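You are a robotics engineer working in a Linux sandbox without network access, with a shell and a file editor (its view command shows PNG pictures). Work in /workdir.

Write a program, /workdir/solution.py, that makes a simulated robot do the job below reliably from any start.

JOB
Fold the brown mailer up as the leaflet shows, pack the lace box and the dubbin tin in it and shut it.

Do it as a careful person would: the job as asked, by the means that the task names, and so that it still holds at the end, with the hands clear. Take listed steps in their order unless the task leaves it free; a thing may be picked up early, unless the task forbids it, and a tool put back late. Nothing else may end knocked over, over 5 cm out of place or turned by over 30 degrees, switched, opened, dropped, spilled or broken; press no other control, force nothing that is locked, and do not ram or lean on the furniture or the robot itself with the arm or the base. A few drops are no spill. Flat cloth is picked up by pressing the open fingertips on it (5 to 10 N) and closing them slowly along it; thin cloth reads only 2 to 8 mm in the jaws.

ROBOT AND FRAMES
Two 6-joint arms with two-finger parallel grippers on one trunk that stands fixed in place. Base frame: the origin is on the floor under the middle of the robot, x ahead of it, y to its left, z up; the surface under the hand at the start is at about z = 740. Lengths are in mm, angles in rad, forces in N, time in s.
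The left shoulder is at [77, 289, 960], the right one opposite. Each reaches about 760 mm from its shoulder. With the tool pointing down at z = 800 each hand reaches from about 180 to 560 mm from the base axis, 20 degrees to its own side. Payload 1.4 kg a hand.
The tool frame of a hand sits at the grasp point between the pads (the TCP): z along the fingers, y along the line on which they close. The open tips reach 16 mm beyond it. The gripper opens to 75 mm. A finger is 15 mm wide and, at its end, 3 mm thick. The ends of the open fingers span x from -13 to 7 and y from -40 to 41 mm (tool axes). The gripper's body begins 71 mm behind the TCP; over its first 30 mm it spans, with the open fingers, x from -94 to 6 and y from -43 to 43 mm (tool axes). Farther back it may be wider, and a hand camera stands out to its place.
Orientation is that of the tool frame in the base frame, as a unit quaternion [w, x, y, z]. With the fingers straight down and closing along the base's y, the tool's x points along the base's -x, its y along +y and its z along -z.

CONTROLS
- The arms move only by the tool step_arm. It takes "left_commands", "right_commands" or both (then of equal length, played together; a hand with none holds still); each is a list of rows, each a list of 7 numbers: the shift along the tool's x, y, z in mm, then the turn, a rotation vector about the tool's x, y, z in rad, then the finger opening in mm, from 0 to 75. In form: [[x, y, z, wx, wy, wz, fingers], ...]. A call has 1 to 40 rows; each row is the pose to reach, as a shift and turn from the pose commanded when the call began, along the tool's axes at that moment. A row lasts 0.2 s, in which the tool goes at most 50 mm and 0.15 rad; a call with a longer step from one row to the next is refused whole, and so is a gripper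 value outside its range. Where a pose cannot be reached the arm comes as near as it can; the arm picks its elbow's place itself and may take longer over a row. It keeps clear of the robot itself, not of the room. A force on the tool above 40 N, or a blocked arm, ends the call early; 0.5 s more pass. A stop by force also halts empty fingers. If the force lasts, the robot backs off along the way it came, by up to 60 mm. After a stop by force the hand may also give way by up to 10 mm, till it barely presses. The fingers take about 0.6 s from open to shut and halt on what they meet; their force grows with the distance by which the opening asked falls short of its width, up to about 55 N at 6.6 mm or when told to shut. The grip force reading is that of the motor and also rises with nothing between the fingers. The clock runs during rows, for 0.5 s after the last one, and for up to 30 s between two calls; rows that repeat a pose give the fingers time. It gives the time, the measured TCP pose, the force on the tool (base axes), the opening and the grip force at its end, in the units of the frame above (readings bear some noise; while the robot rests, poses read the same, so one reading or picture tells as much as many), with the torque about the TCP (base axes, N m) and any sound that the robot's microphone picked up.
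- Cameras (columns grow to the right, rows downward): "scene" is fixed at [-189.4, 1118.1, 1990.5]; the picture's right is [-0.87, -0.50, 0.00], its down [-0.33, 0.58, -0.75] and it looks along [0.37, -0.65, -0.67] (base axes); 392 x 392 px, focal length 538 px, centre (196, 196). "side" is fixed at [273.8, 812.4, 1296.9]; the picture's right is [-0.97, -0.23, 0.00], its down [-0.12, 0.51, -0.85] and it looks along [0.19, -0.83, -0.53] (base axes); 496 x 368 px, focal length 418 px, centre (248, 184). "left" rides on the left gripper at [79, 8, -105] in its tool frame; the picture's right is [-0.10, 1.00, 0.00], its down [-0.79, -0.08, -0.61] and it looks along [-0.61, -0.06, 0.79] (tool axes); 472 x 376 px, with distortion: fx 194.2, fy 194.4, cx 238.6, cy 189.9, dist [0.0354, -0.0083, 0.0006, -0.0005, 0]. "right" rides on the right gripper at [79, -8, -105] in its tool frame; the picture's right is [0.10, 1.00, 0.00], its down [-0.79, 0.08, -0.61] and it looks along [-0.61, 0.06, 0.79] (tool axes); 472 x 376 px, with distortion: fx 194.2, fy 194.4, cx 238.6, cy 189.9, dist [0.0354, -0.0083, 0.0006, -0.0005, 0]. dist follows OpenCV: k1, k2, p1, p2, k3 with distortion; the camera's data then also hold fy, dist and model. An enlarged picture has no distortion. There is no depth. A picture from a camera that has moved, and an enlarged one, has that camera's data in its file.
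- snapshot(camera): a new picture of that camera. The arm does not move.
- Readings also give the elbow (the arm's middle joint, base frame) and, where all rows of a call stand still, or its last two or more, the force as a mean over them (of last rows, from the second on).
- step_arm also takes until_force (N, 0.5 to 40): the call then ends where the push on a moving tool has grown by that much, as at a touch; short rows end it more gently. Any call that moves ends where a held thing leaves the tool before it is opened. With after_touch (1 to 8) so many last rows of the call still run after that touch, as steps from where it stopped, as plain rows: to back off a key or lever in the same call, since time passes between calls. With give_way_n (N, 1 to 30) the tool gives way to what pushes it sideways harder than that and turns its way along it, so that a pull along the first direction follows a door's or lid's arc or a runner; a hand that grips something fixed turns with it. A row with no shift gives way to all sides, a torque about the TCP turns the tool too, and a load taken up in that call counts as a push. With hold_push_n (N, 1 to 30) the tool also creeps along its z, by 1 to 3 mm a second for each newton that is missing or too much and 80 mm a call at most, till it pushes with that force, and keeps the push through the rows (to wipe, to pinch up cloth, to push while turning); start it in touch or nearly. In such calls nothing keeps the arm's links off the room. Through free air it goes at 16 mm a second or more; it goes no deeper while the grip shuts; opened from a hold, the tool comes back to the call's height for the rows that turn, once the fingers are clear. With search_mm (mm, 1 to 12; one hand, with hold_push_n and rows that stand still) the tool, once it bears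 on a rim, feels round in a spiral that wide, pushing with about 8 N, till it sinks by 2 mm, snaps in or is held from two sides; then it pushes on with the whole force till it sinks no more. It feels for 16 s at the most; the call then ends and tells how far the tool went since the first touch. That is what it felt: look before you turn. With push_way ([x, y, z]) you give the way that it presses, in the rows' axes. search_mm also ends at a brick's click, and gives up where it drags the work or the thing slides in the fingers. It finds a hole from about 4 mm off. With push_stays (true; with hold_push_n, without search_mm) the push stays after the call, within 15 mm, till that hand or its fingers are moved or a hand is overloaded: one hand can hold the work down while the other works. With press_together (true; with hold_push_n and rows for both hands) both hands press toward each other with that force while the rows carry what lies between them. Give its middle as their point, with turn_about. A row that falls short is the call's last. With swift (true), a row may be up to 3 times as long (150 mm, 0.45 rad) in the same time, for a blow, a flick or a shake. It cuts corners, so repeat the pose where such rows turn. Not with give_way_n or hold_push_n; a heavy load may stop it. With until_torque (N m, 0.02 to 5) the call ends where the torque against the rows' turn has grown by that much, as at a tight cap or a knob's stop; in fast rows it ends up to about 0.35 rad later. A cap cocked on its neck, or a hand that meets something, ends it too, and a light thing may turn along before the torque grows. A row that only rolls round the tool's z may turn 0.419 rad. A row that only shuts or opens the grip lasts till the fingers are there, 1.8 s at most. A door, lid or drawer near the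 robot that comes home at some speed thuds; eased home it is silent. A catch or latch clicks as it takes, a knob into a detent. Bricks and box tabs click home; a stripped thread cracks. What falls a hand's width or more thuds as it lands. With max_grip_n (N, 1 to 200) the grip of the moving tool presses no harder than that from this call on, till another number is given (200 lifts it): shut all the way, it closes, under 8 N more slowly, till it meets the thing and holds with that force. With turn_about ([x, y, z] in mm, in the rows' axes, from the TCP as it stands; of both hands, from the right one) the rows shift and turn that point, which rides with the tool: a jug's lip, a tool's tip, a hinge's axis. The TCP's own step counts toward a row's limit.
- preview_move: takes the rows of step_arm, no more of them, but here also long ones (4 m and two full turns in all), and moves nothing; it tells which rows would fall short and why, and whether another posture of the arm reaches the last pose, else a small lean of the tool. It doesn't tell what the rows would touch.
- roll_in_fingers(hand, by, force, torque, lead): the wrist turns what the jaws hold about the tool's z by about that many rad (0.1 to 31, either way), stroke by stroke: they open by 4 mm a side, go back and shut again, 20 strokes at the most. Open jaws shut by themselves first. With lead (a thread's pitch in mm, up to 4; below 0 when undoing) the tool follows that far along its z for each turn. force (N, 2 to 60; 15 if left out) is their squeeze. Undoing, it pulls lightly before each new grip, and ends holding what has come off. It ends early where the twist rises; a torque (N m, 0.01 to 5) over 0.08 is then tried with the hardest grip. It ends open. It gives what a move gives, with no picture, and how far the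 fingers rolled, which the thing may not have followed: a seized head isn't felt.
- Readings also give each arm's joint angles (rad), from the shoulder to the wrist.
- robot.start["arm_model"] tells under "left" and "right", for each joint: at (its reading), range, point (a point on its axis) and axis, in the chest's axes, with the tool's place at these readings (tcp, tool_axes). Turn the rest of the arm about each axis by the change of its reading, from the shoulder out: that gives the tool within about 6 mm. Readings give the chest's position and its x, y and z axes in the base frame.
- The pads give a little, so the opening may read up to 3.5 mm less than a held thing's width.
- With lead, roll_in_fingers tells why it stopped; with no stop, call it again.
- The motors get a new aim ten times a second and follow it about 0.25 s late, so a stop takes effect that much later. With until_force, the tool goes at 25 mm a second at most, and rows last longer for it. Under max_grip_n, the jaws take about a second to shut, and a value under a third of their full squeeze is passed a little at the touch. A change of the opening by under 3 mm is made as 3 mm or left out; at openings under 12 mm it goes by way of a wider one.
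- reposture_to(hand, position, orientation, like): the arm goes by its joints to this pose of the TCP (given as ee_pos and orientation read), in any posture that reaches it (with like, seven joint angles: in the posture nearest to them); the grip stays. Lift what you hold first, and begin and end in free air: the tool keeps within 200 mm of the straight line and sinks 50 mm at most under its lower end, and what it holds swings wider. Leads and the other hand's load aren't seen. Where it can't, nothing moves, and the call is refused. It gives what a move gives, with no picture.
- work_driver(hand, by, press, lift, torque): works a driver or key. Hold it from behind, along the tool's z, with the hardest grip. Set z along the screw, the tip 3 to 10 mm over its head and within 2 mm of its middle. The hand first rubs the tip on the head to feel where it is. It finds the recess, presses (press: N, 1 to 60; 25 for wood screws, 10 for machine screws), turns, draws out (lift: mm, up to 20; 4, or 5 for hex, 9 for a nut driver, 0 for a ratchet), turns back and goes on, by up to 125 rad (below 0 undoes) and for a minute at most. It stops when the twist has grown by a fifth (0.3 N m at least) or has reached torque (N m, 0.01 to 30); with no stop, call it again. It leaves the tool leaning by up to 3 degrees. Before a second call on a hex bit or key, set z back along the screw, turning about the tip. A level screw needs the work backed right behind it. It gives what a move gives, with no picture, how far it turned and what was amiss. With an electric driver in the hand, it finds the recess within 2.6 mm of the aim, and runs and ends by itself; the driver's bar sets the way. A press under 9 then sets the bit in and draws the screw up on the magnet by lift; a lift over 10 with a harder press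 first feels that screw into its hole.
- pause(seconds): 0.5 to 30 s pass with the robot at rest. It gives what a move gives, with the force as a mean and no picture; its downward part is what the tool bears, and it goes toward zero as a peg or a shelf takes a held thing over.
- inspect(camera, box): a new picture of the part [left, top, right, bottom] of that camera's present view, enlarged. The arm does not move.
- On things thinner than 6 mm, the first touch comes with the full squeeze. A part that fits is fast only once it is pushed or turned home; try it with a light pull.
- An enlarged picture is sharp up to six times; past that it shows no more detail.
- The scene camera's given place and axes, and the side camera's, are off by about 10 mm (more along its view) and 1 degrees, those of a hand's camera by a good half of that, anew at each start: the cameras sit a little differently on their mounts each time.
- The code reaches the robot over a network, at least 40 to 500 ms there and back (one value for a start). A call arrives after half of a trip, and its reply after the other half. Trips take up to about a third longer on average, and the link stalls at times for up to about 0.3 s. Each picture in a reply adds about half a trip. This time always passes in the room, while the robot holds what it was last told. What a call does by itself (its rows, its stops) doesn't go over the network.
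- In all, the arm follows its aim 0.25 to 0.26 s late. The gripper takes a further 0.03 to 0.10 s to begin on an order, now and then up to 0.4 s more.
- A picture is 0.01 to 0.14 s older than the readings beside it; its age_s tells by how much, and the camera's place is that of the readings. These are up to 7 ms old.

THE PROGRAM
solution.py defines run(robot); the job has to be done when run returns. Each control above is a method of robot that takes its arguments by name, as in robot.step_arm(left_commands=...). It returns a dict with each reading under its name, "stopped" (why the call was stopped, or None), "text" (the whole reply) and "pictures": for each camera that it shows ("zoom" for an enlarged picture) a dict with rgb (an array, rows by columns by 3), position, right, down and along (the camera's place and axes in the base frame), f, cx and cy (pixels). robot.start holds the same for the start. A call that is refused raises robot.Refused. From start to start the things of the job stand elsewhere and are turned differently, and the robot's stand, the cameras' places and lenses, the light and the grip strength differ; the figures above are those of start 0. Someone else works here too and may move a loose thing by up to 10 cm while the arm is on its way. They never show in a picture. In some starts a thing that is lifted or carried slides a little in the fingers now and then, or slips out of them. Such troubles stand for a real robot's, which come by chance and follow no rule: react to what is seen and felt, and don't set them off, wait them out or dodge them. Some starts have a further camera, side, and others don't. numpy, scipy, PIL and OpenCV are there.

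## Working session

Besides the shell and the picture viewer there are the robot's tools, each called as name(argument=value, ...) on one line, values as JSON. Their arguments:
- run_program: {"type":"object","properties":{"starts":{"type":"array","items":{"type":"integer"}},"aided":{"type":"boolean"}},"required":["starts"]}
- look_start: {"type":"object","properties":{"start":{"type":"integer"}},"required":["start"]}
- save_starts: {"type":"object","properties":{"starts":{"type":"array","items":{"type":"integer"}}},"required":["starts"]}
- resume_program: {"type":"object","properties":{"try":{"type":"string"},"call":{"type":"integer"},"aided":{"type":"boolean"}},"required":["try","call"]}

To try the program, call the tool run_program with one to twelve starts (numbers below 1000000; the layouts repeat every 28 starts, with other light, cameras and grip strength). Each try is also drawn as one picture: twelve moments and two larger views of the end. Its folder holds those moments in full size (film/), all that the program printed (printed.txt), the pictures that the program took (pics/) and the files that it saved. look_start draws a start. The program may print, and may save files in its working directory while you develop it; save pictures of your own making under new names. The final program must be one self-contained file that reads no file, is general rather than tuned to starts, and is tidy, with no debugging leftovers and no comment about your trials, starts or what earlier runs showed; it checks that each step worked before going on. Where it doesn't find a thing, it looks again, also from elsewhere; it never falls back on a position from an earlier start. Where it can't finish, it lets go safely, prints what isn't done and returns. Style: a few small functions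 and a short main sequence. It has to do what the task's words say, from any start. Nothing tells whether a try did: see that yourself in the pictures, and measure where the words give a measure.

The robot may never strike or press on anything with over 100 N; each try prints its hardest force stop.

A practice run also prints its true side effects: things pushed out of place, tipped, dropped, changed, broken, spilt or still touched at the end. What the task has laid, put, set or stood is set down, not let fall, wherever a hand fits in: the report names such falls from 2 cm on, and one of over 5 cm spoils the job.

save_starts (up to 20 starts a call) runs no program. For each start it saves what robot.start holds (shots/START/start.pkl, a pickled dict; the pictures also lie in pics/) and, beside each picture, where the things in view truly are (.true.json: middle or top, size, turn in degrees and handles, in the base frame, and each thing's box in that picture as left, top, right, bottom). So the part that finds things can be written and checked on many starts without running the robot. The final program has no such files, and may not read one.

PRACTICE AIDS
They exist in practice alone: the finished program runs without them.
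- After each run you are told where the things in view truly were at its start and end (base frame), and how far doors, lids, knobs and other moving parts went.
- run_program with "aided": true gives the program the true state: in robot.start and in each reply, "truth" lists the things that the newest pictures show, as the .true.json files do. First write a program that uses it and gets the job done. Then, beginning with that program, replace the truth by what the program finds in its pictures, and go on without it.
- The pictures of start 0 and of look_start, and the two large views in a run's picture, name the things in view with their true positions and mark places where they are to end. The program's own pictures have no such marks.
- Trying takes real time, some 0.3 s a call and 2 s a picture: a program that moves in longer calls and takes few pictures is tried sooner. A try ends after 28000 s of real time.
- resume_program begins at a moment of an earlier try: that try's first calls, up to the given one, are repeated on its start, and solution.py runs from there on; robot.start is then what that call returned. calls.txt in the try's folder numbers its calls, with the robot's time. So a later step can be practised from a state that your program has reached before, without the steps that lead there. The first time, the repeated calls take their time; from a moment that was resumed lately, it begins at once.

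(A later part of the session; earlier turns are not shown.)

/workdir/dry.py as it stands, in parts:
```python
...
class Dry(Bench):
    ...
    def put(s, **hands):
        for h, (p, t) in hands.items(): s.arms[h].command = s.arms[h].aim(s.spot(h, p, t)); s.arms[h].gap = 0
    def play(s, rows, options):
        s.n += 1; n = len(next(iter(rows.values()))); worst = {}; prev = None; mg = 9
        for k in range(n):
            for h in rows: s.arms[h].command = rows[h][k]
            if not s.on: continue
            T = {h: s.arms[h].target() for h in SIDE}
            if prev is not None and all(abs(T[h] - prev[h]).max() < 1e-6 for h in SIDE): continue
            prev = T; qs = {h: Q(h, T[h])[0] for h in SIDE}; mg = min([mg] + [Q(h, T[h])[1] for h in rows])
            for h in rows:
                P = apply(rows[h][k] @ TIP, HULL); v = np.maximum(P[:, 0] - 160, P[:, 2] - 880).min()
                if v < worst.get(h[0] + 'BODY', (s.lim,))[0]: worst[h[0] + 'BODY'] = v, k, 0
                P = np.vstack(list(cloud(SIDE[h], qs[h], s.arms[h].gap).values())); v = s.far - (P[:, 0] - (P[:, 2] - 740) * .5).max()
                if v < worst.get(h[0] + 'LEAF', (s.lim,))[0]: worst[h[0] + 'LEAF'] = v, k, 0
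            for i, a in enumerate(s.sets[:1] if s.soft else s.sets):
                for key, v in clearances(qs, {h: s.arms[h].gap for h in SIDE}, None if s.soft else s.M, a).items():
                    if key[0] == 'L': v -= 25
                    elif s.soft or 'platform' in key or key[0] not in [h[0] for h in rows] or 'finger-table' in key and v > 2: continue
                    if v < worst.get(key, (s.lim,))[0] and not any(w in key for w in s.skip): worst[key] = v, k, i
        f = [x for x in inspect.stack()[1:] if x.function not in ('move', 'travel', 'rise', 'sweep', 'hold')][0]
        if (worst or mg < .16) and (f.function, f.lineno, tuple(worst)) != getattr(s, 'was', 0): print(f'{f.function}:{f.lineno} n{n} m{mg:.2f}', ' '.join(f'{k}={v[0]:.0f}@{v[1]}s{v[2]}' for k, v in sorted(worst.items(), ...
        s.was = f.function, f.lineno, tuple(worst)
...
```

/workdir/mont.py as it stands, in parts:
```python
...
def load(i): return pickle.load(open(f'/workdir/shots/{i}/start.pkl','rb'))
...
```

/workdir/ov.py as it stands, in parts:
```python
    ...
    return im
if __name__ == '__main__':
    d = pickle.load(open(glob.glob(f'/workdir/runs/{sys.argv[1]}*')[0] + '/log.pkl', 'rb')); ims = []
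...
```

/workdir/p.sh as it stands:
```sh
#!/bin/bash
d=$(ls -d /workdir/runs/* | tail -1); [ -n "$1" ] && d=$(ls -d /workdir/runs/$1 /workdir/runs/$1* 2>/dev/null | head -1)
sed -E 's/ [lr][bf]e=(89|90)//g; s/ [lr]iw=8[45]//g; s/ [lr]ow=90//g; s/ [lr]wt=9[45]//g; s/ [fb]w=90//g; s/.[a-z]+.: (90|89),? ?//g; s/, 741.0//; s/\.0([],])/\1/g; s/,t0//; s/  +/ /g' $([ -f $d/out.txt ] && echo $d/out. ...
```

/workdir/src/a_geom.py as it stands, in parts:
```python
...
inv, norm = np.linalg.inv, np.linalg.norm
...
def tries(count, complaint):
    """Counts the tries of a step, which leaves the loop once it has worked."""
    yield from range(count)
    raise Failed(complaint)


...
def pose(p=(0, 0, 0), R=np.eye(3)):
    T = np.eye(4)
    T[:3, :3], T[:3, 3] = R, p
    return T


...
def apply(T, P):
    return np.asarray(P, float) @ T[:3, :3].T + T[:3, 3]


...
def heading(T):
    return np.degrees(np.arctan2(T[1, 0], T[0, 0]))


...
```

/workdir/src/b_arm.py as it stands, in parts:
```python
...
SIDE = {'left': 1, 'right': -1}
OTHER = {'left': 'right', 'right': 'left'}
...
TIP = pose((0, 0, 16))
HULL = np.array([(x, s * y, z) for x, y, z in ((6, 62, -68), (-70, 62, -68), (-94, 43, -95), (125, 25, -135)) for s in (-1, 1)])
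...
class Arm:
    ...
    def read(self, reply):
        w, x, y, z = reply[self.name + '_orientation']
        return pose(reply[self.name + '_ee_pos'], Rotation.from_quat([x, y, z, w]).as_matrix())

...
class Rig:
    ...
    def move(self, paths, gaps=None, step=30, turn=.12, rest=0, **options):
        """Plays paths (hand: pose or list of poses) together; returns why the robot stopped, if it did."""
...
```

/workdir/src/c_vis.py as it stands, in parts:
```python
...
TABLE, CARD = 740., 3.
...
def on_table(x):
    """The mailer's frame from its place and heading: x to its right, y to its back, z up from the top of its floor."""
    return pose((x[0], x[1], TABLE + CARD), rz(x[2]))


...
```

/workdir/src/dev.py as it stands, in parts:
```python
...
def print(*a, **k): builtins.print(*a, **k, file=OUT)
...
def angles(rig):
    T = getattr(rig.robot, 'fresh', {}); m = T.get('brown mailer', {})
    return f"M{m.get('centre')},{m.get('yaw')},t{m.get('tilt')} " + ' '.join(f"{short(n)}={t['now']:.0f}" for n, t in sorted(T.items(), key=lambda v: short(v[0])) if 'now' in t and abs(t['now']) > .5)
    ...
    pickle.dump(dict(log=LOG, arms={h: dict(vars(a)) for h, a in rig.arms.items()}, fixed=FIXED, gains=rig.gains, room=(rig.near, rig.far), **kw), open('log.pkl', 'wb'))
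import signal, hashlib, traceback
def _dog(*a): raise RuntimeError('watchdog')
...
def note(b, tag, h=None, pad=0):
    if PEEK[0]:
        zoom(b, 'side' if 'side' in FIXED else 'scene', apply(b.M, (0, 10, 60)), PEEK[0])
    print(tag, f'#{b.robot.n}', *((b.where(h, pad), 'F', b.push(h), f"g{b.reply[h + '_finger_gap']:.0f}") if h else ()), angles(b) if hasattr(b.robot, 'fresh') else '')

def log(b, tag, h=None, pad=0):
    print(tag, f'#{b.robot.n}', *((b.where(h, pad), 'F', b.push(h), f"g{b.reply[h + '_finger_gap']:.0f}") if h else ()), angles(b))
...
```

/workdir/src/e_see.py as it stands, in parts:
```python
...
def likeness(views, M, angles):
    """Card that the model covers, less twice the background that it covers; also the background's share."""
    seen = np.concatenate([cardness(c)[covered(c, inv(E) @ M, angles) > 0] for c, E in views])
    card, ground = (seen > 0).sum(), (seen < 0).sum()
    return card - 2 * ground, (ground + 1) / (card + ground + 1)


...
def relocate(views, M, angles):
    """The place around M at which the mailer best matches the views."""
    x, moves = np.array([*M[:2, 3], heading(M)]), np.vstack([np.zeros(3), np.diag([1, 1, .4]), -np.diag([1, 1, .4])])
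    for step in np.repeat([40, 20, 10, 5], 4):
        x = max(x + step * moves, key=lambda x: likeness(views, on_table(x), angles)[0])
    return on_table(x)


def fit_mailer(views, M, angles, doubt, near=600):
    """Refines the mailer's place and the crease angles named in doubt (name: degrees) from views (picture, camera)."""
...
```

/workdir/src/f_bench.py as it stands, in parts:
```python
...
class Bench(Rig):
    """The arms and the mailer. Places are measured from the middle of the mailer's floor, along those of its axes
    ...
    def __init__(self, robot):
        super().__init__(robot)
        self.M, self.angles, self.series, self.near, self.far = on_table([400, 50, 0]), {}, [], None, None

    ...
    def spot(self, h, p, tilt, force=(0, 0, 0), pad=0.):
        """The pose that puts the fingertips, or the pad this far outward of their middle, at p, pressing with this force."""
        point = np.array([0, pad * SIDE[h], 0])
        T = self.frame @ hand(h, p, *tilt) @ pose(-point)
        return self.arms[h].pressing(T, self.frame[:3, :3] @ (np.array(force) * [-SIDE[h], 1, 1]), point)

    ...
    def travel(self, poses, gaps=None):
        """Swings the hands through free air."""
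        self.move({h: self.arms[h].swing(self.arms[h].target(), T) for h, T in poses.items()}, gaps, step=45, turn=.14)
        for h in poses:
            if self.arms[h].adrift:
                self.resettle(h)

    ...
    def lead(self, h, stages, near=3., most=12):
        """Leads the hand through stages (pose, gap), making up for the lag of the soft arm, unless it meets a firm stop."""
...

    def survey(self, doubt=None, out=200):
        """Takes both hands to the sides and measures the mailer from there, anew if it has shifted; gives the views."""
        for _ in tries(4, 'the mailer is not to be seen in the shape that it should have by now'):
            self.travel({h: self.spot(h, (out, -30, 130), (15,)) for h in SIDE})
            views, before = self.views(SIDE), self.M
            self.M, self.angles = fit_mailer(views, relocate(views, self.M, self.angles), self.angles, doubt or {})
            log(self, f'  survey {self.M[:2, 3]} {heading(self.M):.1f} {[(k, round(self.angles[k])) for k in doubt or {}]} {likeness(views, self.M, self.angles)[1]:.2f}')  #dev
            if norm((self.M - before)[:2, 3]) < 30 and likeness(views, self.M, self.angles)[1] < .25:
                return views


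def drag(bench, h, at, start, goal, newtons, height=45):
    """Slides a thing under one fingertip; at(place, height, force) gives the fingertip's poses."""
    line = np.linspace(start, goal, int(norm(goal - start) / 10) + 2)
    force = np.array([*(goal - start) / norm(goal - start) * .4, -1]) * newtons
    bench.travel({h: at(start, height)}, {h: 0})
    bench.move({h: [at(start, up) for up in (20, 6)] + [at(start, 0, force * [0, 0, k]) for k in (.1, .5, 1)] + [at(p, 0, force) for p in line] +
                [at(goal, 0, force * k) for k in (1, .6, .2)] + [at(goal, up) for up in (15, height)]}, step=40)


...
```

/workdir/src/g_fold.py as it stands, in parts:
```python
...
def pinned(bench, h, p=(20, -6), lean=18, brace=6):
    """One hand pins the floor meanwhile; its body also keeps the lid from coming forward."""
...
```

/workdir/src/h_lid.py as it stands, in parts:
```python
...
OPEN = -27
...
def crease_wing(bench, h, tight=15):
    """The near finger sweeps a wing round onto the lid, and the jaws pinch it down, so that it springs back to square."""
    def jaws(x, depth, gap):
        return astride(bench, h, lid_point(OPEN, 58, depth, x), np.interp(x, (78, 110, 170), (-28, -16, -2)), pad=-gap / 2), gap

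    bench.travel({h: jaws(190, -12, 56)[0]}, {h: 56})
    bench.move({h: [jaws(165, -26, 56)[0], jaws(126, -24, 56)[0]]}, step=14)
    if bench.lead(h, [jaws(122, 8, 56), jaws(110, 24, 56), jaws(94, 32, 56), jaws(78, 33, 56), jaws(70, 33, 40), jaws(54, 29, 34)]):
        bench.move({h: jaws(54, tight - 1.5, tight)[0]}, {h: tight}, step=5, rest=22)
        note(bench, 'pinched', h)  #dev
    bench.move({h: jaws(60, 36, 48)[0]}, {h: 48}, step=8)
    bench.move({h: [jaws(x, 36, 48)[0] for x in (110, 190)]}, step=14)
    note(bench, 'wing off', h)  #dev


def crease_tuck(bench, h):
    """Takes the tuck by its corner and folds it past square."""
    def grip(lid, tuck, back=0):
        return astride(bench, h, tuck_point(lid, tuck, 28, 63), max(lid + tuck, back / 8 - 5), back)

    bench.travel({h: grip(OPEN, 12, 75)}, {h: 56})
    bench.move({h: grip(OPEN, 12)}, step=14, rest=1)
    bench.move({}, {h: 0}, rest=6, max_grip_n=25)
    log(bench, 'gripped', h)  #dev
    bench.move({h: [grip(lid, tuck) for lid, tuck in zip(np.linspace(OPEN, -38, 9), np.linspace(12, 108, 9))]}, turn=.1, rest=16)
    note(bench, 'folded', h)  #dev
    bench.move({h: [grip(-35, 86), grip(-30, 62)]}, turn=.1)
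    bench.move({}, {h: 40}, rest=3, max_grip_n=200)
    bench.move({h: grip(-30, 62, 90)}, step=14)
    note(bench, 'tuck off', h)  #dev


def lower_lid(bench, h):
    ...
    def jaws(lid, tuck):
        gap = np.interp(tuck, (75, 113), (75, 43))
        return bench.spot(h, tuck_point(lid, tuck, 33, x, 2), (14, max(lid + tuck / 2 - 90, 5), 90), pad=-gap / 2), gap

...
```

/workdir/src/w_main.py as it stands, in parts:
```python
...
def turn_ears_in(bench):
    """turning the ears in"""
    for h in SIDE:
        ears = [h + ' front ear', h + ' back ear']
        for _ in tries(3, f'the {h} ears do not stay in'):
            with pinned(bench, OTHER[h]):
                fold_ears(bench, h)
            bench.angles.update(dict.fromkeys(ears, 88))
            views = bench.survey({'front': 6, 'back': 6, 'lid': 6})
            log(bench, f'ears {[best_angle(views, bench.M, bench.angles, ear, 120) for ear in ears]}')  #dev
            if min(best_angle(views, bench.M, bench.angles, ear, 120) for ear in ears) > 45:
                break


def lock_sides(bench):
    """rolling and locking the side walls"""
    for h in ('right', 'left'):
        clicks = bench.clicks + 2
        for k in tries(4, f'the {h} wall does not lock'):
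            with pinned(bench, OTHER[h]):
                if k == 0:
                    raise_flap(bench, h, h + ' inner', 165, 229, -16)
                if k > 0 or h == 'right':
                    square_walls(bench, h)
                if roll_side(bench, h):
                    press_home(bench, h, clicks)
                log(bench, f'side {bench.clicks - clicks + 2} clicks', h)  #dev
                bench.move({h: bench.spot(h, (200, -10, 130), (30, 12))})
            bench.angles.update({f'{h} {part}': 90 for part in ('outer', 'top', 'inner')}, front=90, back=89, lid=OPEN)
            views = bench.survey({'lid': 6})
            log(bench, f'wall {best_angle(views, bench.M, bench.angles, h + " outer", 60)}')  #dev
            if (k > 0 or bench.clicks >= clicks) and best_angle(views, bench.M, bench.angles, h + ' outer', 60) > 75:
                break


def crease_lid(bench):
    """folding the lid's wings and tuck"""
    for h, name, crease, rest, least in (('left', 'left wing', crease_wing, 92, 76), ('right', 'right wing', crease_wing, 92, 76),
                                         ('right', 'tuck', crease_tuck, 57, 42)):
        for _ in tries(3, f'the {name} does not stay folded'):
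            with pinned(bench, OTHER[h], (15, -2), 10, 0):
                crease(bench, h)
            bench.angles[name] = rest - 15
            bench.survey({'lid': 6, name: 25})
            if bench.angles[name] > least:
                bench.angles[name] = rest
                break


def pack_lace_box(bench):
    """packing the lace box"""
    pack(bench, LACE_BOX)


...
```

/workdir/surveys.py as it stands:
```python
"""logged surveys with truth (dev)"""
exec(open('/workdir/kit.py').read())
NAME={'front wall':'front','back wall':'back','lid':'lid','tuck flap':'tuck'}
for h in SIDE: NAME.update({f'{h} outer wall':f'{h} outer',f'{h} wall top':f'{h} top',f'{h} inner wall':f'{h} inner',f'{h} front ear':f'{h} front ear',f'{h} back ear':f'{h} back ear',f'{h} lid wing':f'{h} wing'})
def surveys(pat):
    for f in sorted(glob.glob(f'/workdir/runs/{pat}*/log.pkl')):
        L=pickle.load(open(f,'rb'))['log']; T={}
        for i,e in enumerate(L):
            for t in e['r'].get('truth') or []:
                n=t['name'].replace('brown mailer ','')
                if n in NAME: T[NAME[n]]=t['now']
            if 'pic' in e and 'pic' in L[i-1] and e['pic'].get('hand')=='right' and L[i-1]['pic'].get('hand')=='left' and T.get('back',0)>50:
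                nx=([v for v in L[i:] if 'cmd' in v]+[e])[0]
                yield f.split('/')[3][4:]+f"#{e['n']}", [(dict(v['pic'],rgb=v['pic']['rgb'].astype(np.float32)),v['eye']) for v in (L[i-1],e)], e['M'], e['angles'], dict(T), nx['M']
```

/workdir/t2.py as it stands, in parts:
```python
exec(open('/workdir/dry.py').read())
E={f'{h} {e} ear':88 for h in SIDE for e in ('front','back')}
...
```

```bash
cd /workdir && cat > t5.py <<'E'
exec(open('/workdir/surveys.py').read())
for tag, views, M, an, T, M1 in surveys('064'):
    if T.get('left wing',0)<30 or T.get('lid',0)>0: continue
    a2={**an,'right wing':92*(T.get('right wing',0)>30),'left wing':92,'tuck':57 if T['tuck']>30 else 15}
    M2,a2=fit_mailer(views,M1,a2,{'lid':6})
    for n in ('left wing','right wing','tuck'):
        A=np.arange(0,131,10); sc=np.array([likeness(views,M2,{**a2,n:a})[0] for a in A])
        print(f'{tag:12s} {n[0]} {T.get(n,0):3.0f}', (sc-sc.max()).astype(int), [round(fit_mailer(views,M2,{**a2,n:A[sc.argmax()]},{n:6})[1][n])])
E
time python3 t5.py
```

```text
start1#418   l  94 [-1056  -584  -241   -47  -207  -377  -419  -379  -250     0  -190  -579 -1051 -1574] [91]
start1#418   r   1 [    0  -219  -707 -1277 -1944 -2626 -3235 -3212 -3149 -3007 -2755 -2351 -2190 -2670] [4]
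start1#418   t  14 [ -1281   -185      0   -653  -1288  -2695  -4412  -6232  -8046  -9774 -11267 -11345 -11252 -11195] [16]
start1#453   l  94 [-3049 -2663 -2259 -2057 -1946 -1300  -528  -488  -323   -28     0  -377  -851 -1365] [94]
start1#453   r  93 [-2181 -1498  -714  -373  -400  -404  -220  -216  -158     0   -12  -412  -907 -1466] [94]
start1#453   t  58 [-4565 -4670 -4580 -4216 -3455 -1842     0 -2020 -4804 -7258 -9082 -9017 -8950 -8910] [61]
start1#504   l  91 [-1283  -917  -578  -406  -571  -608  -506  -475  -316     0  -153  -552 -1041 -1547] [91]
start1#504   r  93 [-2727 -2306 -1884 -1464 -1202  -706  -223  -195  -137     0  -118  -503  -996 -1561] [92]
start1#504   t  55 [-5399 -5971 -6260 -5968 -4800 -2195     0 -2621 -5320 -7756 -9651 -9633 -9608 -9548] [58]
start16#388  l  60 [-1957 -1405  -792  -309  -101   -15     0    -7   -30  -165  -426  -812 -1276 -1770] [61]
start16#388  r  -1 [    0  -686 -1396 -2067 -2769 -3536 -4047 -3987 -3805 -3349 -2729 -1877 -1631 -1967] [0]
start16#388  t  16 [  -851      0    -62  -1102  -2072  -3437  -5204  -7011  -8682 -10050 -11057 -11464 -11058 -10758] [15]
start16#425  l  60 [-2410 -2011 -1554 -1022  -545  -455  -136  -111     0   -62  -314  -715 -1173 -1670] [75]
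start16#425  r  94 [-2308 -1600  -825  -292  -308  -418  -423  -400  -296   -80     0  -348  -772 -1308] [96]
start16#425  t  58 [-3303 -3772 -4042 -3971 -3257 -1759     0 -1835 -4618 -6755 -8203 -8298 -7983 -7861] [63]
start2#419   l  93 [-2068 -1414  -694   -78     0   -85  -112   -89   -11   -21  -302  -695 -1158 -1692] [37]
start2#419   r   1 [    0  -372 -1071 -1831 -2715 -3538 -4187 -4152 -3933 -3520 -2908 -2225 -2206 -2632] [5]
start2#419   t  14 [ -2292  -1117   -614      0   -234  -1973  -3991  -6151  -8165  -9893 -11391 -11654 -11416 -11262] [35]
start2#455   l  93 [-3998 -3599 -3184 -2960 -2398 -1521  -631  -596  -474  -169     0  -323  -792 -1291] [97]
start2#455   r  94 [-1843 -1233  -585  -523  -833  -995  -837  -801  -591  -199     0  -298  -775 -1321] [95]
start2#455   t  59 [-7939 -8902 -9108 -8549 -6882 -3981  -206     0 -3088 -5677 -7363 -7495 -7068 -6953] [64]
start2#508   l  93 [-1706 -1348  -990  -865  -975  -882  -435  -428  -268     0   -26  -350  -831 -1324] [93]
start2#508   r  94 [-2801 -2397 -1963 -1730 -1641 -1211  -464  -435  -273     0   -63  -440  -931 -1480] [92]
start2#508   t  57 [-7073 -7981 -8228 -7666 -6157 -3458     0 -1539 -4223 -6711 -8730 -9146 -9012 -9004] [61]
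start5#439   l  94 [-1591 -1044  -430     0  -228  -437  -487  -489  -345   -12   -39  -343  -768 -1287] [28]
start5#439   r   1 [    0  -372  -843 -1329 -1953 -2653 -3130 -3118 -3040 -2824 -2504 -2028 -1694 -2132] [2]
start5#439   t  17 [  -386    -64      0   -800  -1862  -3668  -5629  -7562  -9249 -10614 -11576 -11436 -11041 -10885] [19]
start5#475   l  94 [-2299 -1975 -1670 -1601 -1411  -984  -654  -623  -481  -149     0  -263  -605 -1069] [95]
start5#475   r  93 [-2263 -1590  -880  -302  -312  -476  -520  -474  -320   -14     0  -309  -736 -1231] [92]
start5#475   t  58 [-5049 -5565 -5794 -5701 -4819 -2854     0 -1109 -3926 -6152 -7618 -7688 -7185 -7077] [62]
start5#534   l  93 [-1373 -1023  -730  -552  -711  -757  -494  -469  -315     0   -18  -320  -755 -1245] [92]
start5#534   r  93 [-1610 -1240  -967  -892  -980  -828  -518  -518  -338   -31     0  -308  -783 -1278] [93]
start5#534   t  54 [-4527 -5002 -5143 -4820 -3543 -1253     0 -2877 -5580 -7677 -8970 -8997 -8478 -8371] [57]
start9#396   l  94 [-2233 -1559  -869  -175   -53  -220  -307  -269  -184     0  -204  -593 -1021 -1559] [90]
start9#396   r   1 [    0  -468 -1032 -1617 -2183 -2803 -3280 -3272 -3030 -2636 -2097 -1387 -1304 -1725] [3]
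start9#396   t  15 [  -818      0    -61   -540  -1355  -2718  -4492  -6278  -7992  -9447 -10643 -11087 -10669 -10382] [14]
start9#433   l  94 [-2561 -2195 -1777 -1484 -1314  -855  -472  -427  -317   -35     0  -355  -798 -1300] [95]
start9#433   r  93 [-3560 -2839 -1939 -1024  -435  -314  -382  -353  -226     0   -90  -475  -917 -1417] [93]
start9#433   t  58 [-5451 -6374 -6691 -6436 -5234 -3061     0 -1567 -4270 -6553 -8130 -8298 -8004 -7899] [60]
start9#563   l  93 [-1628 -1164  -789  -506  -520  -524  -344  -308  -223     0  -110  -493 -1011 -1557] [91]
start9#563   r  93 [-1299  -704  -310  -245  -538  -652  -626  -572  -382     0   -41  -338  -787 -1269] [92]
start9#563   t  58 [-3176 -4035 -4591 -4753 -4218 -2555     0 -1531 -4129 -6628 -8702 -9007 -8623 -8613] [61]
real	0m21.894s
user	0m21.877s
sys	0m0.144s
```

```bash
cd /workdir && ./p.sh 064_start16 | grep -A14 "== crease_lid" | cut -c1-150; python3 - <<'E'
def sub(f, a, b, n=1):
    s = open(f).read(); assert s.count(a) >= 1, (f, a); open(f, 'w').write(s.replace(a, b, n))
def between(f, a, z, b):
    s = open(f).read(); i = s.index(a); j = s.index(z, i) if z else len(s); open(f, 'w').write(s[:i] + b + s[j:])
between('src/f_bench.py', '    def survey(self', 'def drag(', '''    def survey(self, doubt=None, out=200):
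        """Takes both hands to the sides and measures the mailer from there, anew if it has shifted."""
        for _ in tries(4, 'the mailer is not to be seen in the shape that it should have by now'):
            self.travel({h: self.spot(h, (out, -30, 130), (15,)) for h in SIDE})
            self.seen, before = self.views(SIDE), self.M
            self.M, self.angles = fit_mailer(self.seen, relocate(self.seen, self.M, self.angles), self.angles, doubt or {})
            log(self, f'  survey {self.M[:2, 3]} {heading(self.M):.1f} {[(k, round(self.angles[k])) for k in doubt or {}]} {likeness(self.seen, self.M, self.angles)[1]:.2f}')  #dev
            if norm((self.M - before)[:2, 3]) < 30 and likeness(self.seen, self.M, self.angles)[1] < .25:
                return

    def shows(self, name, *rivals):
        """Whether the last survey shows this panel at its supposed angle rather than at any of the rival ones."""
        scores = [likeness(self.seen, self.M, {**self.angles, name: a})[0] for a in (self.angles[name], *rivals)]
        print('   shows', name, np.array(scores[1:]) - scores[0])  #dev
        return np.argmax(scores) == 0


''')
sub('src/f_bench.py', "self.M, self.angles, self.series, self.near, self.far = on_table([400, 50, 0]), {}, [], None, None",
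    "self.M, self.angles, self.series, self.seen = on_table([400, 50, 0]), {}, [], []\n        self.near = self.far = None")
f='src/w_main.py'
between(f, "            views = bench.survey({'front': 6, 'back': 6, 'lid': 6})", "def lock_sides", """            bench.survey({'front': 6, 'back': 6, 'lid': 6})
            if all(bench.shows(ear, -30, 0, 30) for ear in ears):
                break


""")
between(f, "            views = bench.survey({'lid': 6})", "def pack_lace_box", '''            bench.survey({'lid': 6})
            if bench.shows(h + ' outer', 30, 50, 70) and (k > 0 or bench.clicks >= clicks):
                break


def crease_lid(bench):
    """folding the lid's wings and tuck"""
    for h, name, crease, rest, rivals in (('left', 'left wing', crease_wing, 92, (0, 10)), ('right', 'right wing', crease_wing, 92, (0, 10)),
                                          ('right', 'tuck', crease_tuck, 57, (10, 25, 35))):
        for _ in tries(4, f'the {name} does not stay folded'):
            with pinned(bench, OTHER[h], (15, -2), 10, 0):
                creased = crease(bench, h)
            bench.angles[name] = rest
            bench.survey({'lid': 6, 'tuck': 6})
            if bench.shows(name, *rivals) and creased:
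                break


''')
f='src/h_lid.py'
sub(f, '''    if bench.lead(h, [jaws(122, 8, 56), jaws(110, 24, 56), jaws(94, 32, 56), jaws(78, 33, 56), jaws(70, 33, 40), jaws(54, 29, 34)]):
''', '''    swept = bench.lead(h, [jaws(122, 8, 56), jaws(110, 24, 56), jaws(94, 32, 56), jaws(78, 33, 56), jaws(70, 33, 40), jaws(54, 29, 34)])
    if swept:
''')
sub(f, "    note(bench, 'wing off', h)  #dev\n", "    note(bench, 'wing off', h)  #dev\n    return swept\n")
sub(f, "    bench.move({h: [grip(lid, tuck) for lid, tuck in zip(", "    stop = bench.move({h: [grip(lid, tuck) for lid, tuck in zip(")
sub(f, "    note(bench, 'tuck off', h)  #dev\n", "    note(bench, 'tuck off', h)  #dev\n    return not stop\n")
E
cat > t5.py <<'E'
exec(open('/workdir/surveys.py').read())
for tag, views, M, an, T, M1 in surveys('064'):
    if 'start3' in tag or abs(heading(M)+90)>20: continue
    def sc(a2,n,A): s=np.array([likeness(views,M1,{**a2,n:a})[0] for a in A]); return s[1:]-s[0]
    if T.get('lid',0)>0: print(tag,'lid',sc({**an,'tuck':88},'lid',(90,85,80,75,70,60,40))); continue
    o=tag
    for h in SIDE:
        if T.get(h+' outer',0)<10:
            b={**an,h+' front ear':88,h+' back ear':88}
            o+=' '+' '.join(f"{h[0]}{e[0]}e {sc(b,f'{h} {e} ear',(88,-30,0,30))}/{T.get(f'{h} {e} ear',0):.0f}" for e in ('front','back'))
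        elif T.get('left wing',0)<50: o+=f" {h[0]}wall {sc(an,h+' outer',(90,30,50,70))}"
    if o!=tag: print(o)
E
python3 t5.py
```

```text
== crease_lid 370 828 cpu 20
wing off #384 [187.7 79.2 127.9] F [ 0.2 -0.4 0.2] g48 M[375, -19],-93 bw=91 fw=91 llw=60
 seen #388 [382. -2.3] -91.6 s=0.7 {'l': -27, 'lw': 77, 'rw': -2, 't': 33} | true M[375, -19],-93 llw=60 rlw=-1
lead lag[-0.2 4.8 4.2] #403 [119.8 102.6 109.3] F [-2.4 1.3 0.4] g56 M[376, -18],-92 fw=91 rlw=44
lead lag[-2.1 4.3 5.8] #405 [109.3 92. 115.4] F [-1.5 -1.6 1.3] g56 M[376, -18],-92 fw=91 rlw=56
lead lag[-2.1 4.3 5.8] #406 [ 94.7 83.7 119. ] F [-2. 1.6 -0.9] g56 M[376, -18],-92 fw=91 l=-26 rlw=82
lead lag[-0.1 3.3 2.6] #408 [ 76.7 79.3 115.6] F [-1.8 2.3 -1. ] g56 M[376, -18],-92 fw=91 l=-35 rlw=105
lead lag[-1. 3.9 4.4] #410 [ 69.6 73.6 116.4] F [-2.4 -2.2 2. ] g40 M[376, -18],-92 fw=91 l=-29 rlw=117
lead lag[-1. 3.9 4.4] #411 [ 54.3 75.5 115.9] F [-1.6 -2.5 0.4] g34 M[376, -18],-92 fw=91 l=-28 rlw=138 tf=16
pinched #412 [ 54.3 82.6 113.2] F [ 0.4 -1.7 -0.6] g14 M[376, -18],-92 bw=91 fw=91 l=-27 rlw=162 tf=15
wing off #414 [189.1 80.2 127. ] F [-1.5 -1. 1.4] g48 M[376, -18],-92 bw=91 fw=91 rlw=94
gripped #417 [ 62.9 118.1 189.3] F [-0.6 -0.6 -0.5] g3 M[376, -18],-92 fw=91 rlw=94 tf=22
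folded #418 [ 62.1 104.1 164.6] F [-2.6 -0.1 -2.6] g3 M[376, -18],-92 fw=91 l=-34 rlw=94 tf=104
tuck off #421 [140.4 78.6 220.6] F [0.8 0.5 1. ] g40 M[376, -18],-92
 seen #425 [382.4 0.2] -90.7 s=0.6 {'l': -26, 'lw': 83, 'rw': 100, 't': 36} | true M[376, -18],-92 llw=60 rlw=94
start1#244 lfe [712 -35   0]/-40 lbe [1400   -2 -403]/-28 rfe [590 -49 -22]/-40 rbe [1749  429 -153]/-28
start1#331 lfe [-2778   -36    -8]/86 lbe [-1889 -1677  -828]/85 rwall [-5212 -3434 -1521]
start1#389 lwall [-5336 -3420 -1565] rwall [-5378 -3500 -1503]
start1#547 lid [  -564  -2314  -4425  -6457  -9750 -17438]
start16#225 lfe [616 -25   0]/-37 lbe [1128 -121 -315]/-40 rfe [685 -64 -18]/-37 rbe [1425  217 -260]/-40
start16#315 lfe [-2542   -30    -2]/87 lbe [-2124 -1822  -926]/87 rwall [-4987 -3253 -1480]
start16#370 lwall [-4838 -3139 -1451] rwall [-4821 -3082 -1388]
start2#242 lfe [216 -61   0]/-41 lbe [1645  515 -138]/-24 rfe [358  -8   0]/-41 rbe [1380  288 -180]/-24
start2#330 lfe [-2584   -48   -20]/88 lbe [-1972 -1731  -890]/84 rwall [-5124 -3267 -1541]
start2#389 lwall [-5220 -3366 -1483] rwall [-4980 -3121 -1412]
start2#550 lid [  -550  -2007  -3864  -5901  -9697 -17992]
start5#256 lfe [372 -14   0]/-42 lbe [ 704  274 -269]/-13 rfe [249 -25   0]/-42 rbe [1031  544  -15]/-13
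start5#346 lfe [-2532   -30    -2]/88 lbe [-1855 -1633  -806]/84 rwall [-4954 -3149 -1564]
start5#407 lwall [-4929 -3168 -1440] rwall [-4973 -3180 -1528]
start5#579 lid [  -522  -1934  -3682  -5542  -9236 -16990]
start9#221 lfe [529 -31 -16]/-39 lbe [1502  390 -205]/-34 rfe [595 -27   0]/-39 rbe [ 901 -298 -412]/-33
start9#308 lfe [-2462   -62   -26]/87 lbe [-1765 -1606  -824]/84 rwall [-5259 -3336 -1541]
start9#364 lwall [-4410 -2960 -1479] rwall [-5429 -3326 -1443]
```

```bash
cd /workdir && sed -i 's/        return np.argmax(scores) == 0/        return scores[0] + 100 > max(scores)/' src/f_bench.py && cat > t.py <<'E'
exec(open('/workdir/dry.py').read())
import sys
def meas(s,hands=None,doubt=None,near=0):
    for k in doubt or {}:
        if k.endswith('inner') or k in ('front','tuck'): s.angles[k]=max(s.angles.get(k,0),12)
    return [(None,None)]
Dry.measure=meas
def survey(s,doubt=None,out=200):
    s.travel({h: s.spot(h, (out, -30, 130), (15,)) for h in SIDE})
    if doubt and doubt.get('lid')==25: s.angles['lid']=90
    if 'fix' in vars(s): s.M=s.fix
Dry.survey=survey; Dry.shows=lambda *a: True; Dry.views=lambda s,c: [(None,None)]
_hold=Bench.hold
def hold(s,h,p,tilt,newtons,height=50,brace=0): _hold(s,h,p,tilt,newtons-5,height,brace)
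Dry.hold=hold
def straddle(bench,h,stages):
    for x, z, lean, gap, down in stages: bench.move({h: bench.spot(h, np.array([x,-10,z]), (lean, 20), (0, 0, -down), -gap / 2)}, {h: gap}, step=8, turn=.08)
    bench.clicks+=2
    return True
def holds(b,item): return True
def find_item(b,item): return pose((*item['waits'],TABLE))
def see_item(c,E,item,z=TABLE,least=.5):
    if z==TABLE: return find_item(0,item)
    if z==TABLE+CARD: return b.M@pose((-SIDE[item['hand']]*item['way'][-1],0,0))
if __name__=='__main__':
  for ax,far,head,*off in eval(sys.argv[1]):
    print('=====',ax,far,head,off)
    b = Dry(on_table([ax,-40 if head==0 else 40,head]),1); b.far=far; b.lim=int(sys.argv[3]) if len(sys.argv)>3 else 10; b.put(left=((200, -30, 130), (15,)), right=((200, -30, 130), (15,)))
    for step in eval(sys.argv[2]):
        if off: b.M=b.fix=on_table(np.array([np.clip(far - 200, 370, 378), 0, -90])+off); b.angles['lid']=OPEN
        try: step(b)
        except Failed as e: print('FAILED',step.__name__,e,[f'{t.name}:{t.lineno}' for t in __import__('traceback').extract_tb(e.__traceback__)][1:-2])
E
time python3 t.py "[(322,568,0),(322,568,180),(345,596,0),(370,700,180)]" "[raise_front_and_back,square_up]" 12
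```

```text
===== 322 568 0 []
follow:166 n2 m0.87 lBODY=11@1s0
follow:166 n10 m0.43 rBODY=-4@9s0
   arc 18 [62.8 -9.5 19.5] [-0. -0. -0.]
follow:166 n8 m0.43 rBODY=-4@7s0
follow:166 n4 m0.86 lBODY=9@2s0
follow:166 n7 m0.53 rBODY=8@0s0
follow:166 n7 m0.52 lBODY=-4@6s0
   arc 18 [244.4   8.2  13.7] [ 0. -0. -0.]
follow:166 n6 m0.52 lBODY=-4@5s0
follow:166 n7 m0.60 lBODY=-2@0s0
follow:166 n2 m0.76 lBODY=12@1s0
follow:166 n16 m0.57 Lbody-Rfinger=7@15s0
follow:166 n7 m0.62 Lbody-Rfinger=9@0s0 Lfinger-Rfinger=11@0s0
follow:166 n6 m0.51 lBODY=11@1s0
===== 322 568 180 []
follow:166 n2 m0.87 rBODY=11@1s0
follow:166 n10 m0.43 lBODY=-4@9s0
   arc 18 [62.8 -9.5 19.5] [ 0. -0. -0.]
follow:166 n8 m0.43 lBODY=-4@7s0
follow:166 n4 m0.86 rBODY=9@2s0
follow:166 n7 m0.53 lBODY=8@0s0
follow:166 n7 m0.52 rBODY=-4@6s0
   arc 18 [244.4   8.2  13.7] [-0. -0. -0.]
follow:166 n6 m0.52 rBODY=-4@5s0
follow:166 n7 m0.60 rBODY=-2@0s0
follow:166 n2 m0.76 rBODY=12@1s0
follow:166 n16 m0.57 Lfinger-Rbody=7@15s0
follow:166 n7 m0.62 Lfinger-Rbody=9@0s0 Lfinger-Rfinger=11@0s0
follow:166 n6 m0.51 rBODY=11@1s0
===== 345 596 0 []
   arc 18 [ 63.6 -11.2  19. ] [-0. -0. -0.]
   arc 18 [243.7   7.1  13.6] [ 0. -0. -0.]
follow:166 n1 m0.98 lBODY=12@0s0
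follow:166 n16 m0.57 Lbody-Rfinger=9@15s0
follow:166 n7 m0.62 Lbody-Rfinger=11@0s0
===== 370 700 180 []
   arc 18 [ 64.  -13.1  18.5] [ 0. -0. -0.]
   arc 18 [242.7   6.   13.4] [-0. -0. -0.]
follow:166 n16 m0.57 Lfinger-Rbody=10@15s0
follow:166 n7 m0.62 Lfinger-Rbody=12@0s0
follow:166 n22 m0.68 rBODY=9@4s0
real	0m15.502s
user	0m15.456s
sys	0m0.067s
```

```bash
cd /workdir && sed -i "s/('move', 'travel', 'rise', 'sweep', 'hold')/('move', 'travel', 'rise', 'sweep', 'hold', 'follow')/" dry.py && ./p.sh 064_start3 | cut -c1-170 | tail -32; python3 - <<'E'
exec(open('/workdir/kit.py').read())
for f in sorted(glob.glob('/workdir/runs/064*/log.pkl')):
    d=pickle.load(open(f,'rb')); o=[]
    for e in d['log']:
        if 'cmd' in e:
            for h in SIDE:
                P=apply(e['cmd'][h]@TIP,HULL); m=np.maximum(P[:,0]-160,P[:,2]-880); v=m.min()
                sh=any('out of reach' in k and k.startswith(h) for k in e['r'])
                if v<6 or sh: o.append(f"{e['n']}{h[0]}:{v:.0f}{'S' if sh else ''}z{P[m.argmin(),2]:.0f}")
    print(f.split('/')[3],' '.join(o))
E
```

```text
 # 192 right hand out of reach, approached as far as the arm can: row 1 (row 1: the arm would meet the robot's body; short by 3.0 mm and 0.0 rad)
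 # 193 right hand out of reach, approached as far as the arm can: row 1 (row 1: the arm would meet the robot's body; short by 4.0 mm and 0.0 rad)
 # 194 right hand out of reach, approached as far as the arm can: row 1 (row 1: the arm would meet the robot's body; short by 4.0 mm and 0.0 rad)
 # 195 right hand out of reach, approached as far as the arm can: row 1 (row 1: the arm would meet the robot's body; short by 4.0 mm and 0.0 rad)
 # 196 right hand out of reach, approached as far as the arm can: row 1 (row 1: the arm would meet the robot's body; short by 4.0 mm and 0.0 rad)
 # 197 right hand out of reach, approached as far as the arm can: row 1 (row 1: the arm would meet the robot's body; short by 4.0 mm and 0.0 rad)
 # 198 right hand out of reach, approached as far as the arm can: row 1 (row 1: the arm would meet the robot's body; short by 3.0 mm and 0.0 rad)
 # 199 right hand out of reach, approached as far as the arm can: row 1 (row 1: the arm would meet the robot's body; short by 5.0 mm and 0.017 rad)
 # 200 right hand out of reach, approached as far as the arm can: row 1 (row 1: the arm would meet the robot's body; short by 4.0 mm and 0.017 rad)
 # 201 right hand out of reach, approached as far as the arm can: row 1 (row 1: the arm would meet the robot's body; short by 4.0 mm and 0.017 rad)
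held #201 [26.7 -9.5 24.6] F [ 0. -0.8 -0. ] g0 M[322, 37],-180 bw=85 fw=25 l=-34 lbe=-26 rbe=-26 tf=17
overfold 4 #210 [ 18.5 -24.7 15.9] F [-0.8 -0.7 -0.2] g0 M[328, -53, 745],-177,t3 bw=82 fw=25 l=-34 lbe=-20 rbe=-20
 # 213 right hand out of reach, approached as far as the arm can: row 1 (row 1: the arm would meet the robot's body; short by 22.0 mm and 0.017 rad)
 seen #215 [325.1 -4.7] 166.4 s=7.5 {'b': 87, 'l': -11, 'f': 104} | true M[328, -54],-177 bw=81 fw=25 l=-34 lbe=-20 rbe=-20
pinched #219 [-60.6 -35.7 38.2] F [-0.2 -0.6 0.2] g0 M[328, -54],-177 bw=81 fw=25 l=-34 lbe=-20 rbe=-20
 seen #225 [358.5 -3.2] -96.7 s=30.4 {'b': 92, 'l': -9, 'f': 104} | true M[333, -64, 745],179,t2 bw=74 fw=25 l=-33 lbe=-20 rbe=-20 tf=17
== turn_ears_in 225 434 cpu 14
-1 ear half #236 [131.1 -41. 15.9] F [-0. 0.6 -0.3] g0 M[333, -63],179 bw=75 fw=25 l=-34 lbe=-20 rbe=-20
-1 ear #237 [ 56.9 -39.4 18.5] F [-0.4 0.3 -0.6] g0 M[333, -63],179 bw=75 fw=25 l=-34 lbe=-20 rbe=-20
-1 ear off #238 [179.6 -9.5 120.6] F [0.3 0.3 0.3] g0 M[333, -63],179 bw=75 fw=25 l=-34 lbe=-20 rbe=-20
1 ear half #240 [129.3 40.9 14.1] F [-0.2 -1. 0.9] g0 M[333, -63],179 bw=75 fw=25 l=-34 lbe=-20 rbe=-20
1 ear #241 [59.7 38.3 17.8] F [-1.4 0.7 -1.2] g0 M[333, -63],179 bw=75 fw=24 l=-34 lbe=-20 rbe=-20
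1 ear off #242 [180.2 8.9 115.6] F [ 0.7 -0.2 0.8] g0 M[333, -63],179 bw=75 fw=24 l=-34 lbe=-20 rbe=-20
Traceback (most recent call last):
 File "solution.py", line 1415, in run
 File "solution.py", line 1462, in main
 File "solution.py", line 1312, in turn_ears_in
 File "solution.py", line 984, in fold_ears
 File "solution.py", line 224, in move
 File "solution.py", line 165, in aim
<run_path>.Failed: the right hand cannot reach [ 225. -184. 804.] [ 0.1 -0.5 3.1 -0. 0.8 -1. ]

064_start1 
064_start16 197l:5z836 198l:4z835 199l:2z834 200l:1z832 201l:-1z831 202l:-1z831 203l:-1z831 204l:-1z831 205l:-1z831 206l:-1z831 207l:-1z831 208l:-1z831 209l:-1z831 210l:-1z831 212l:-1z831 213l:-1z831 218l:5z885 219l:5z885
064_start2 
064_start22 
064_start27 101l:6z886 118r:4z884
064_start3 125l:-4z875 134l:-5z875 136l:-5z875 137l:-5z875 157r:-2z875 159r:-2z875 160r:-2z875 161r:-2z875 162r:-2z875 163r:-2z875 164r:-2z875 165r:-2z875 166r:-2z875 167r:-2z875 168r:-2z875 189r:5z885 190r:-19z854 191r:-17Sz847 192r:-19Sz848 193r:-20Sz848 194r:-18Sz847 195r:-19Sz848 196r:-20Sz848 197r:-19Sz848 198r:-20Sz848 199r:-20Sz848 200r:-20Sz848 201r:-21Sz849 202r:-21z849 203r:-21z849 204r:-21z849 205r:-21z849 206r:-21z849 207r:-21z849 208r:-21z849 209r:-21z849 211r:-21z849 212r:-21z849 213r:-19Sz847 218r:-3z877 219r:-3z877 255r:-8z845
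064_start5 108l:6z886 125r:3z883 249l:-4z876 250l:-4z876
064_start9 
```

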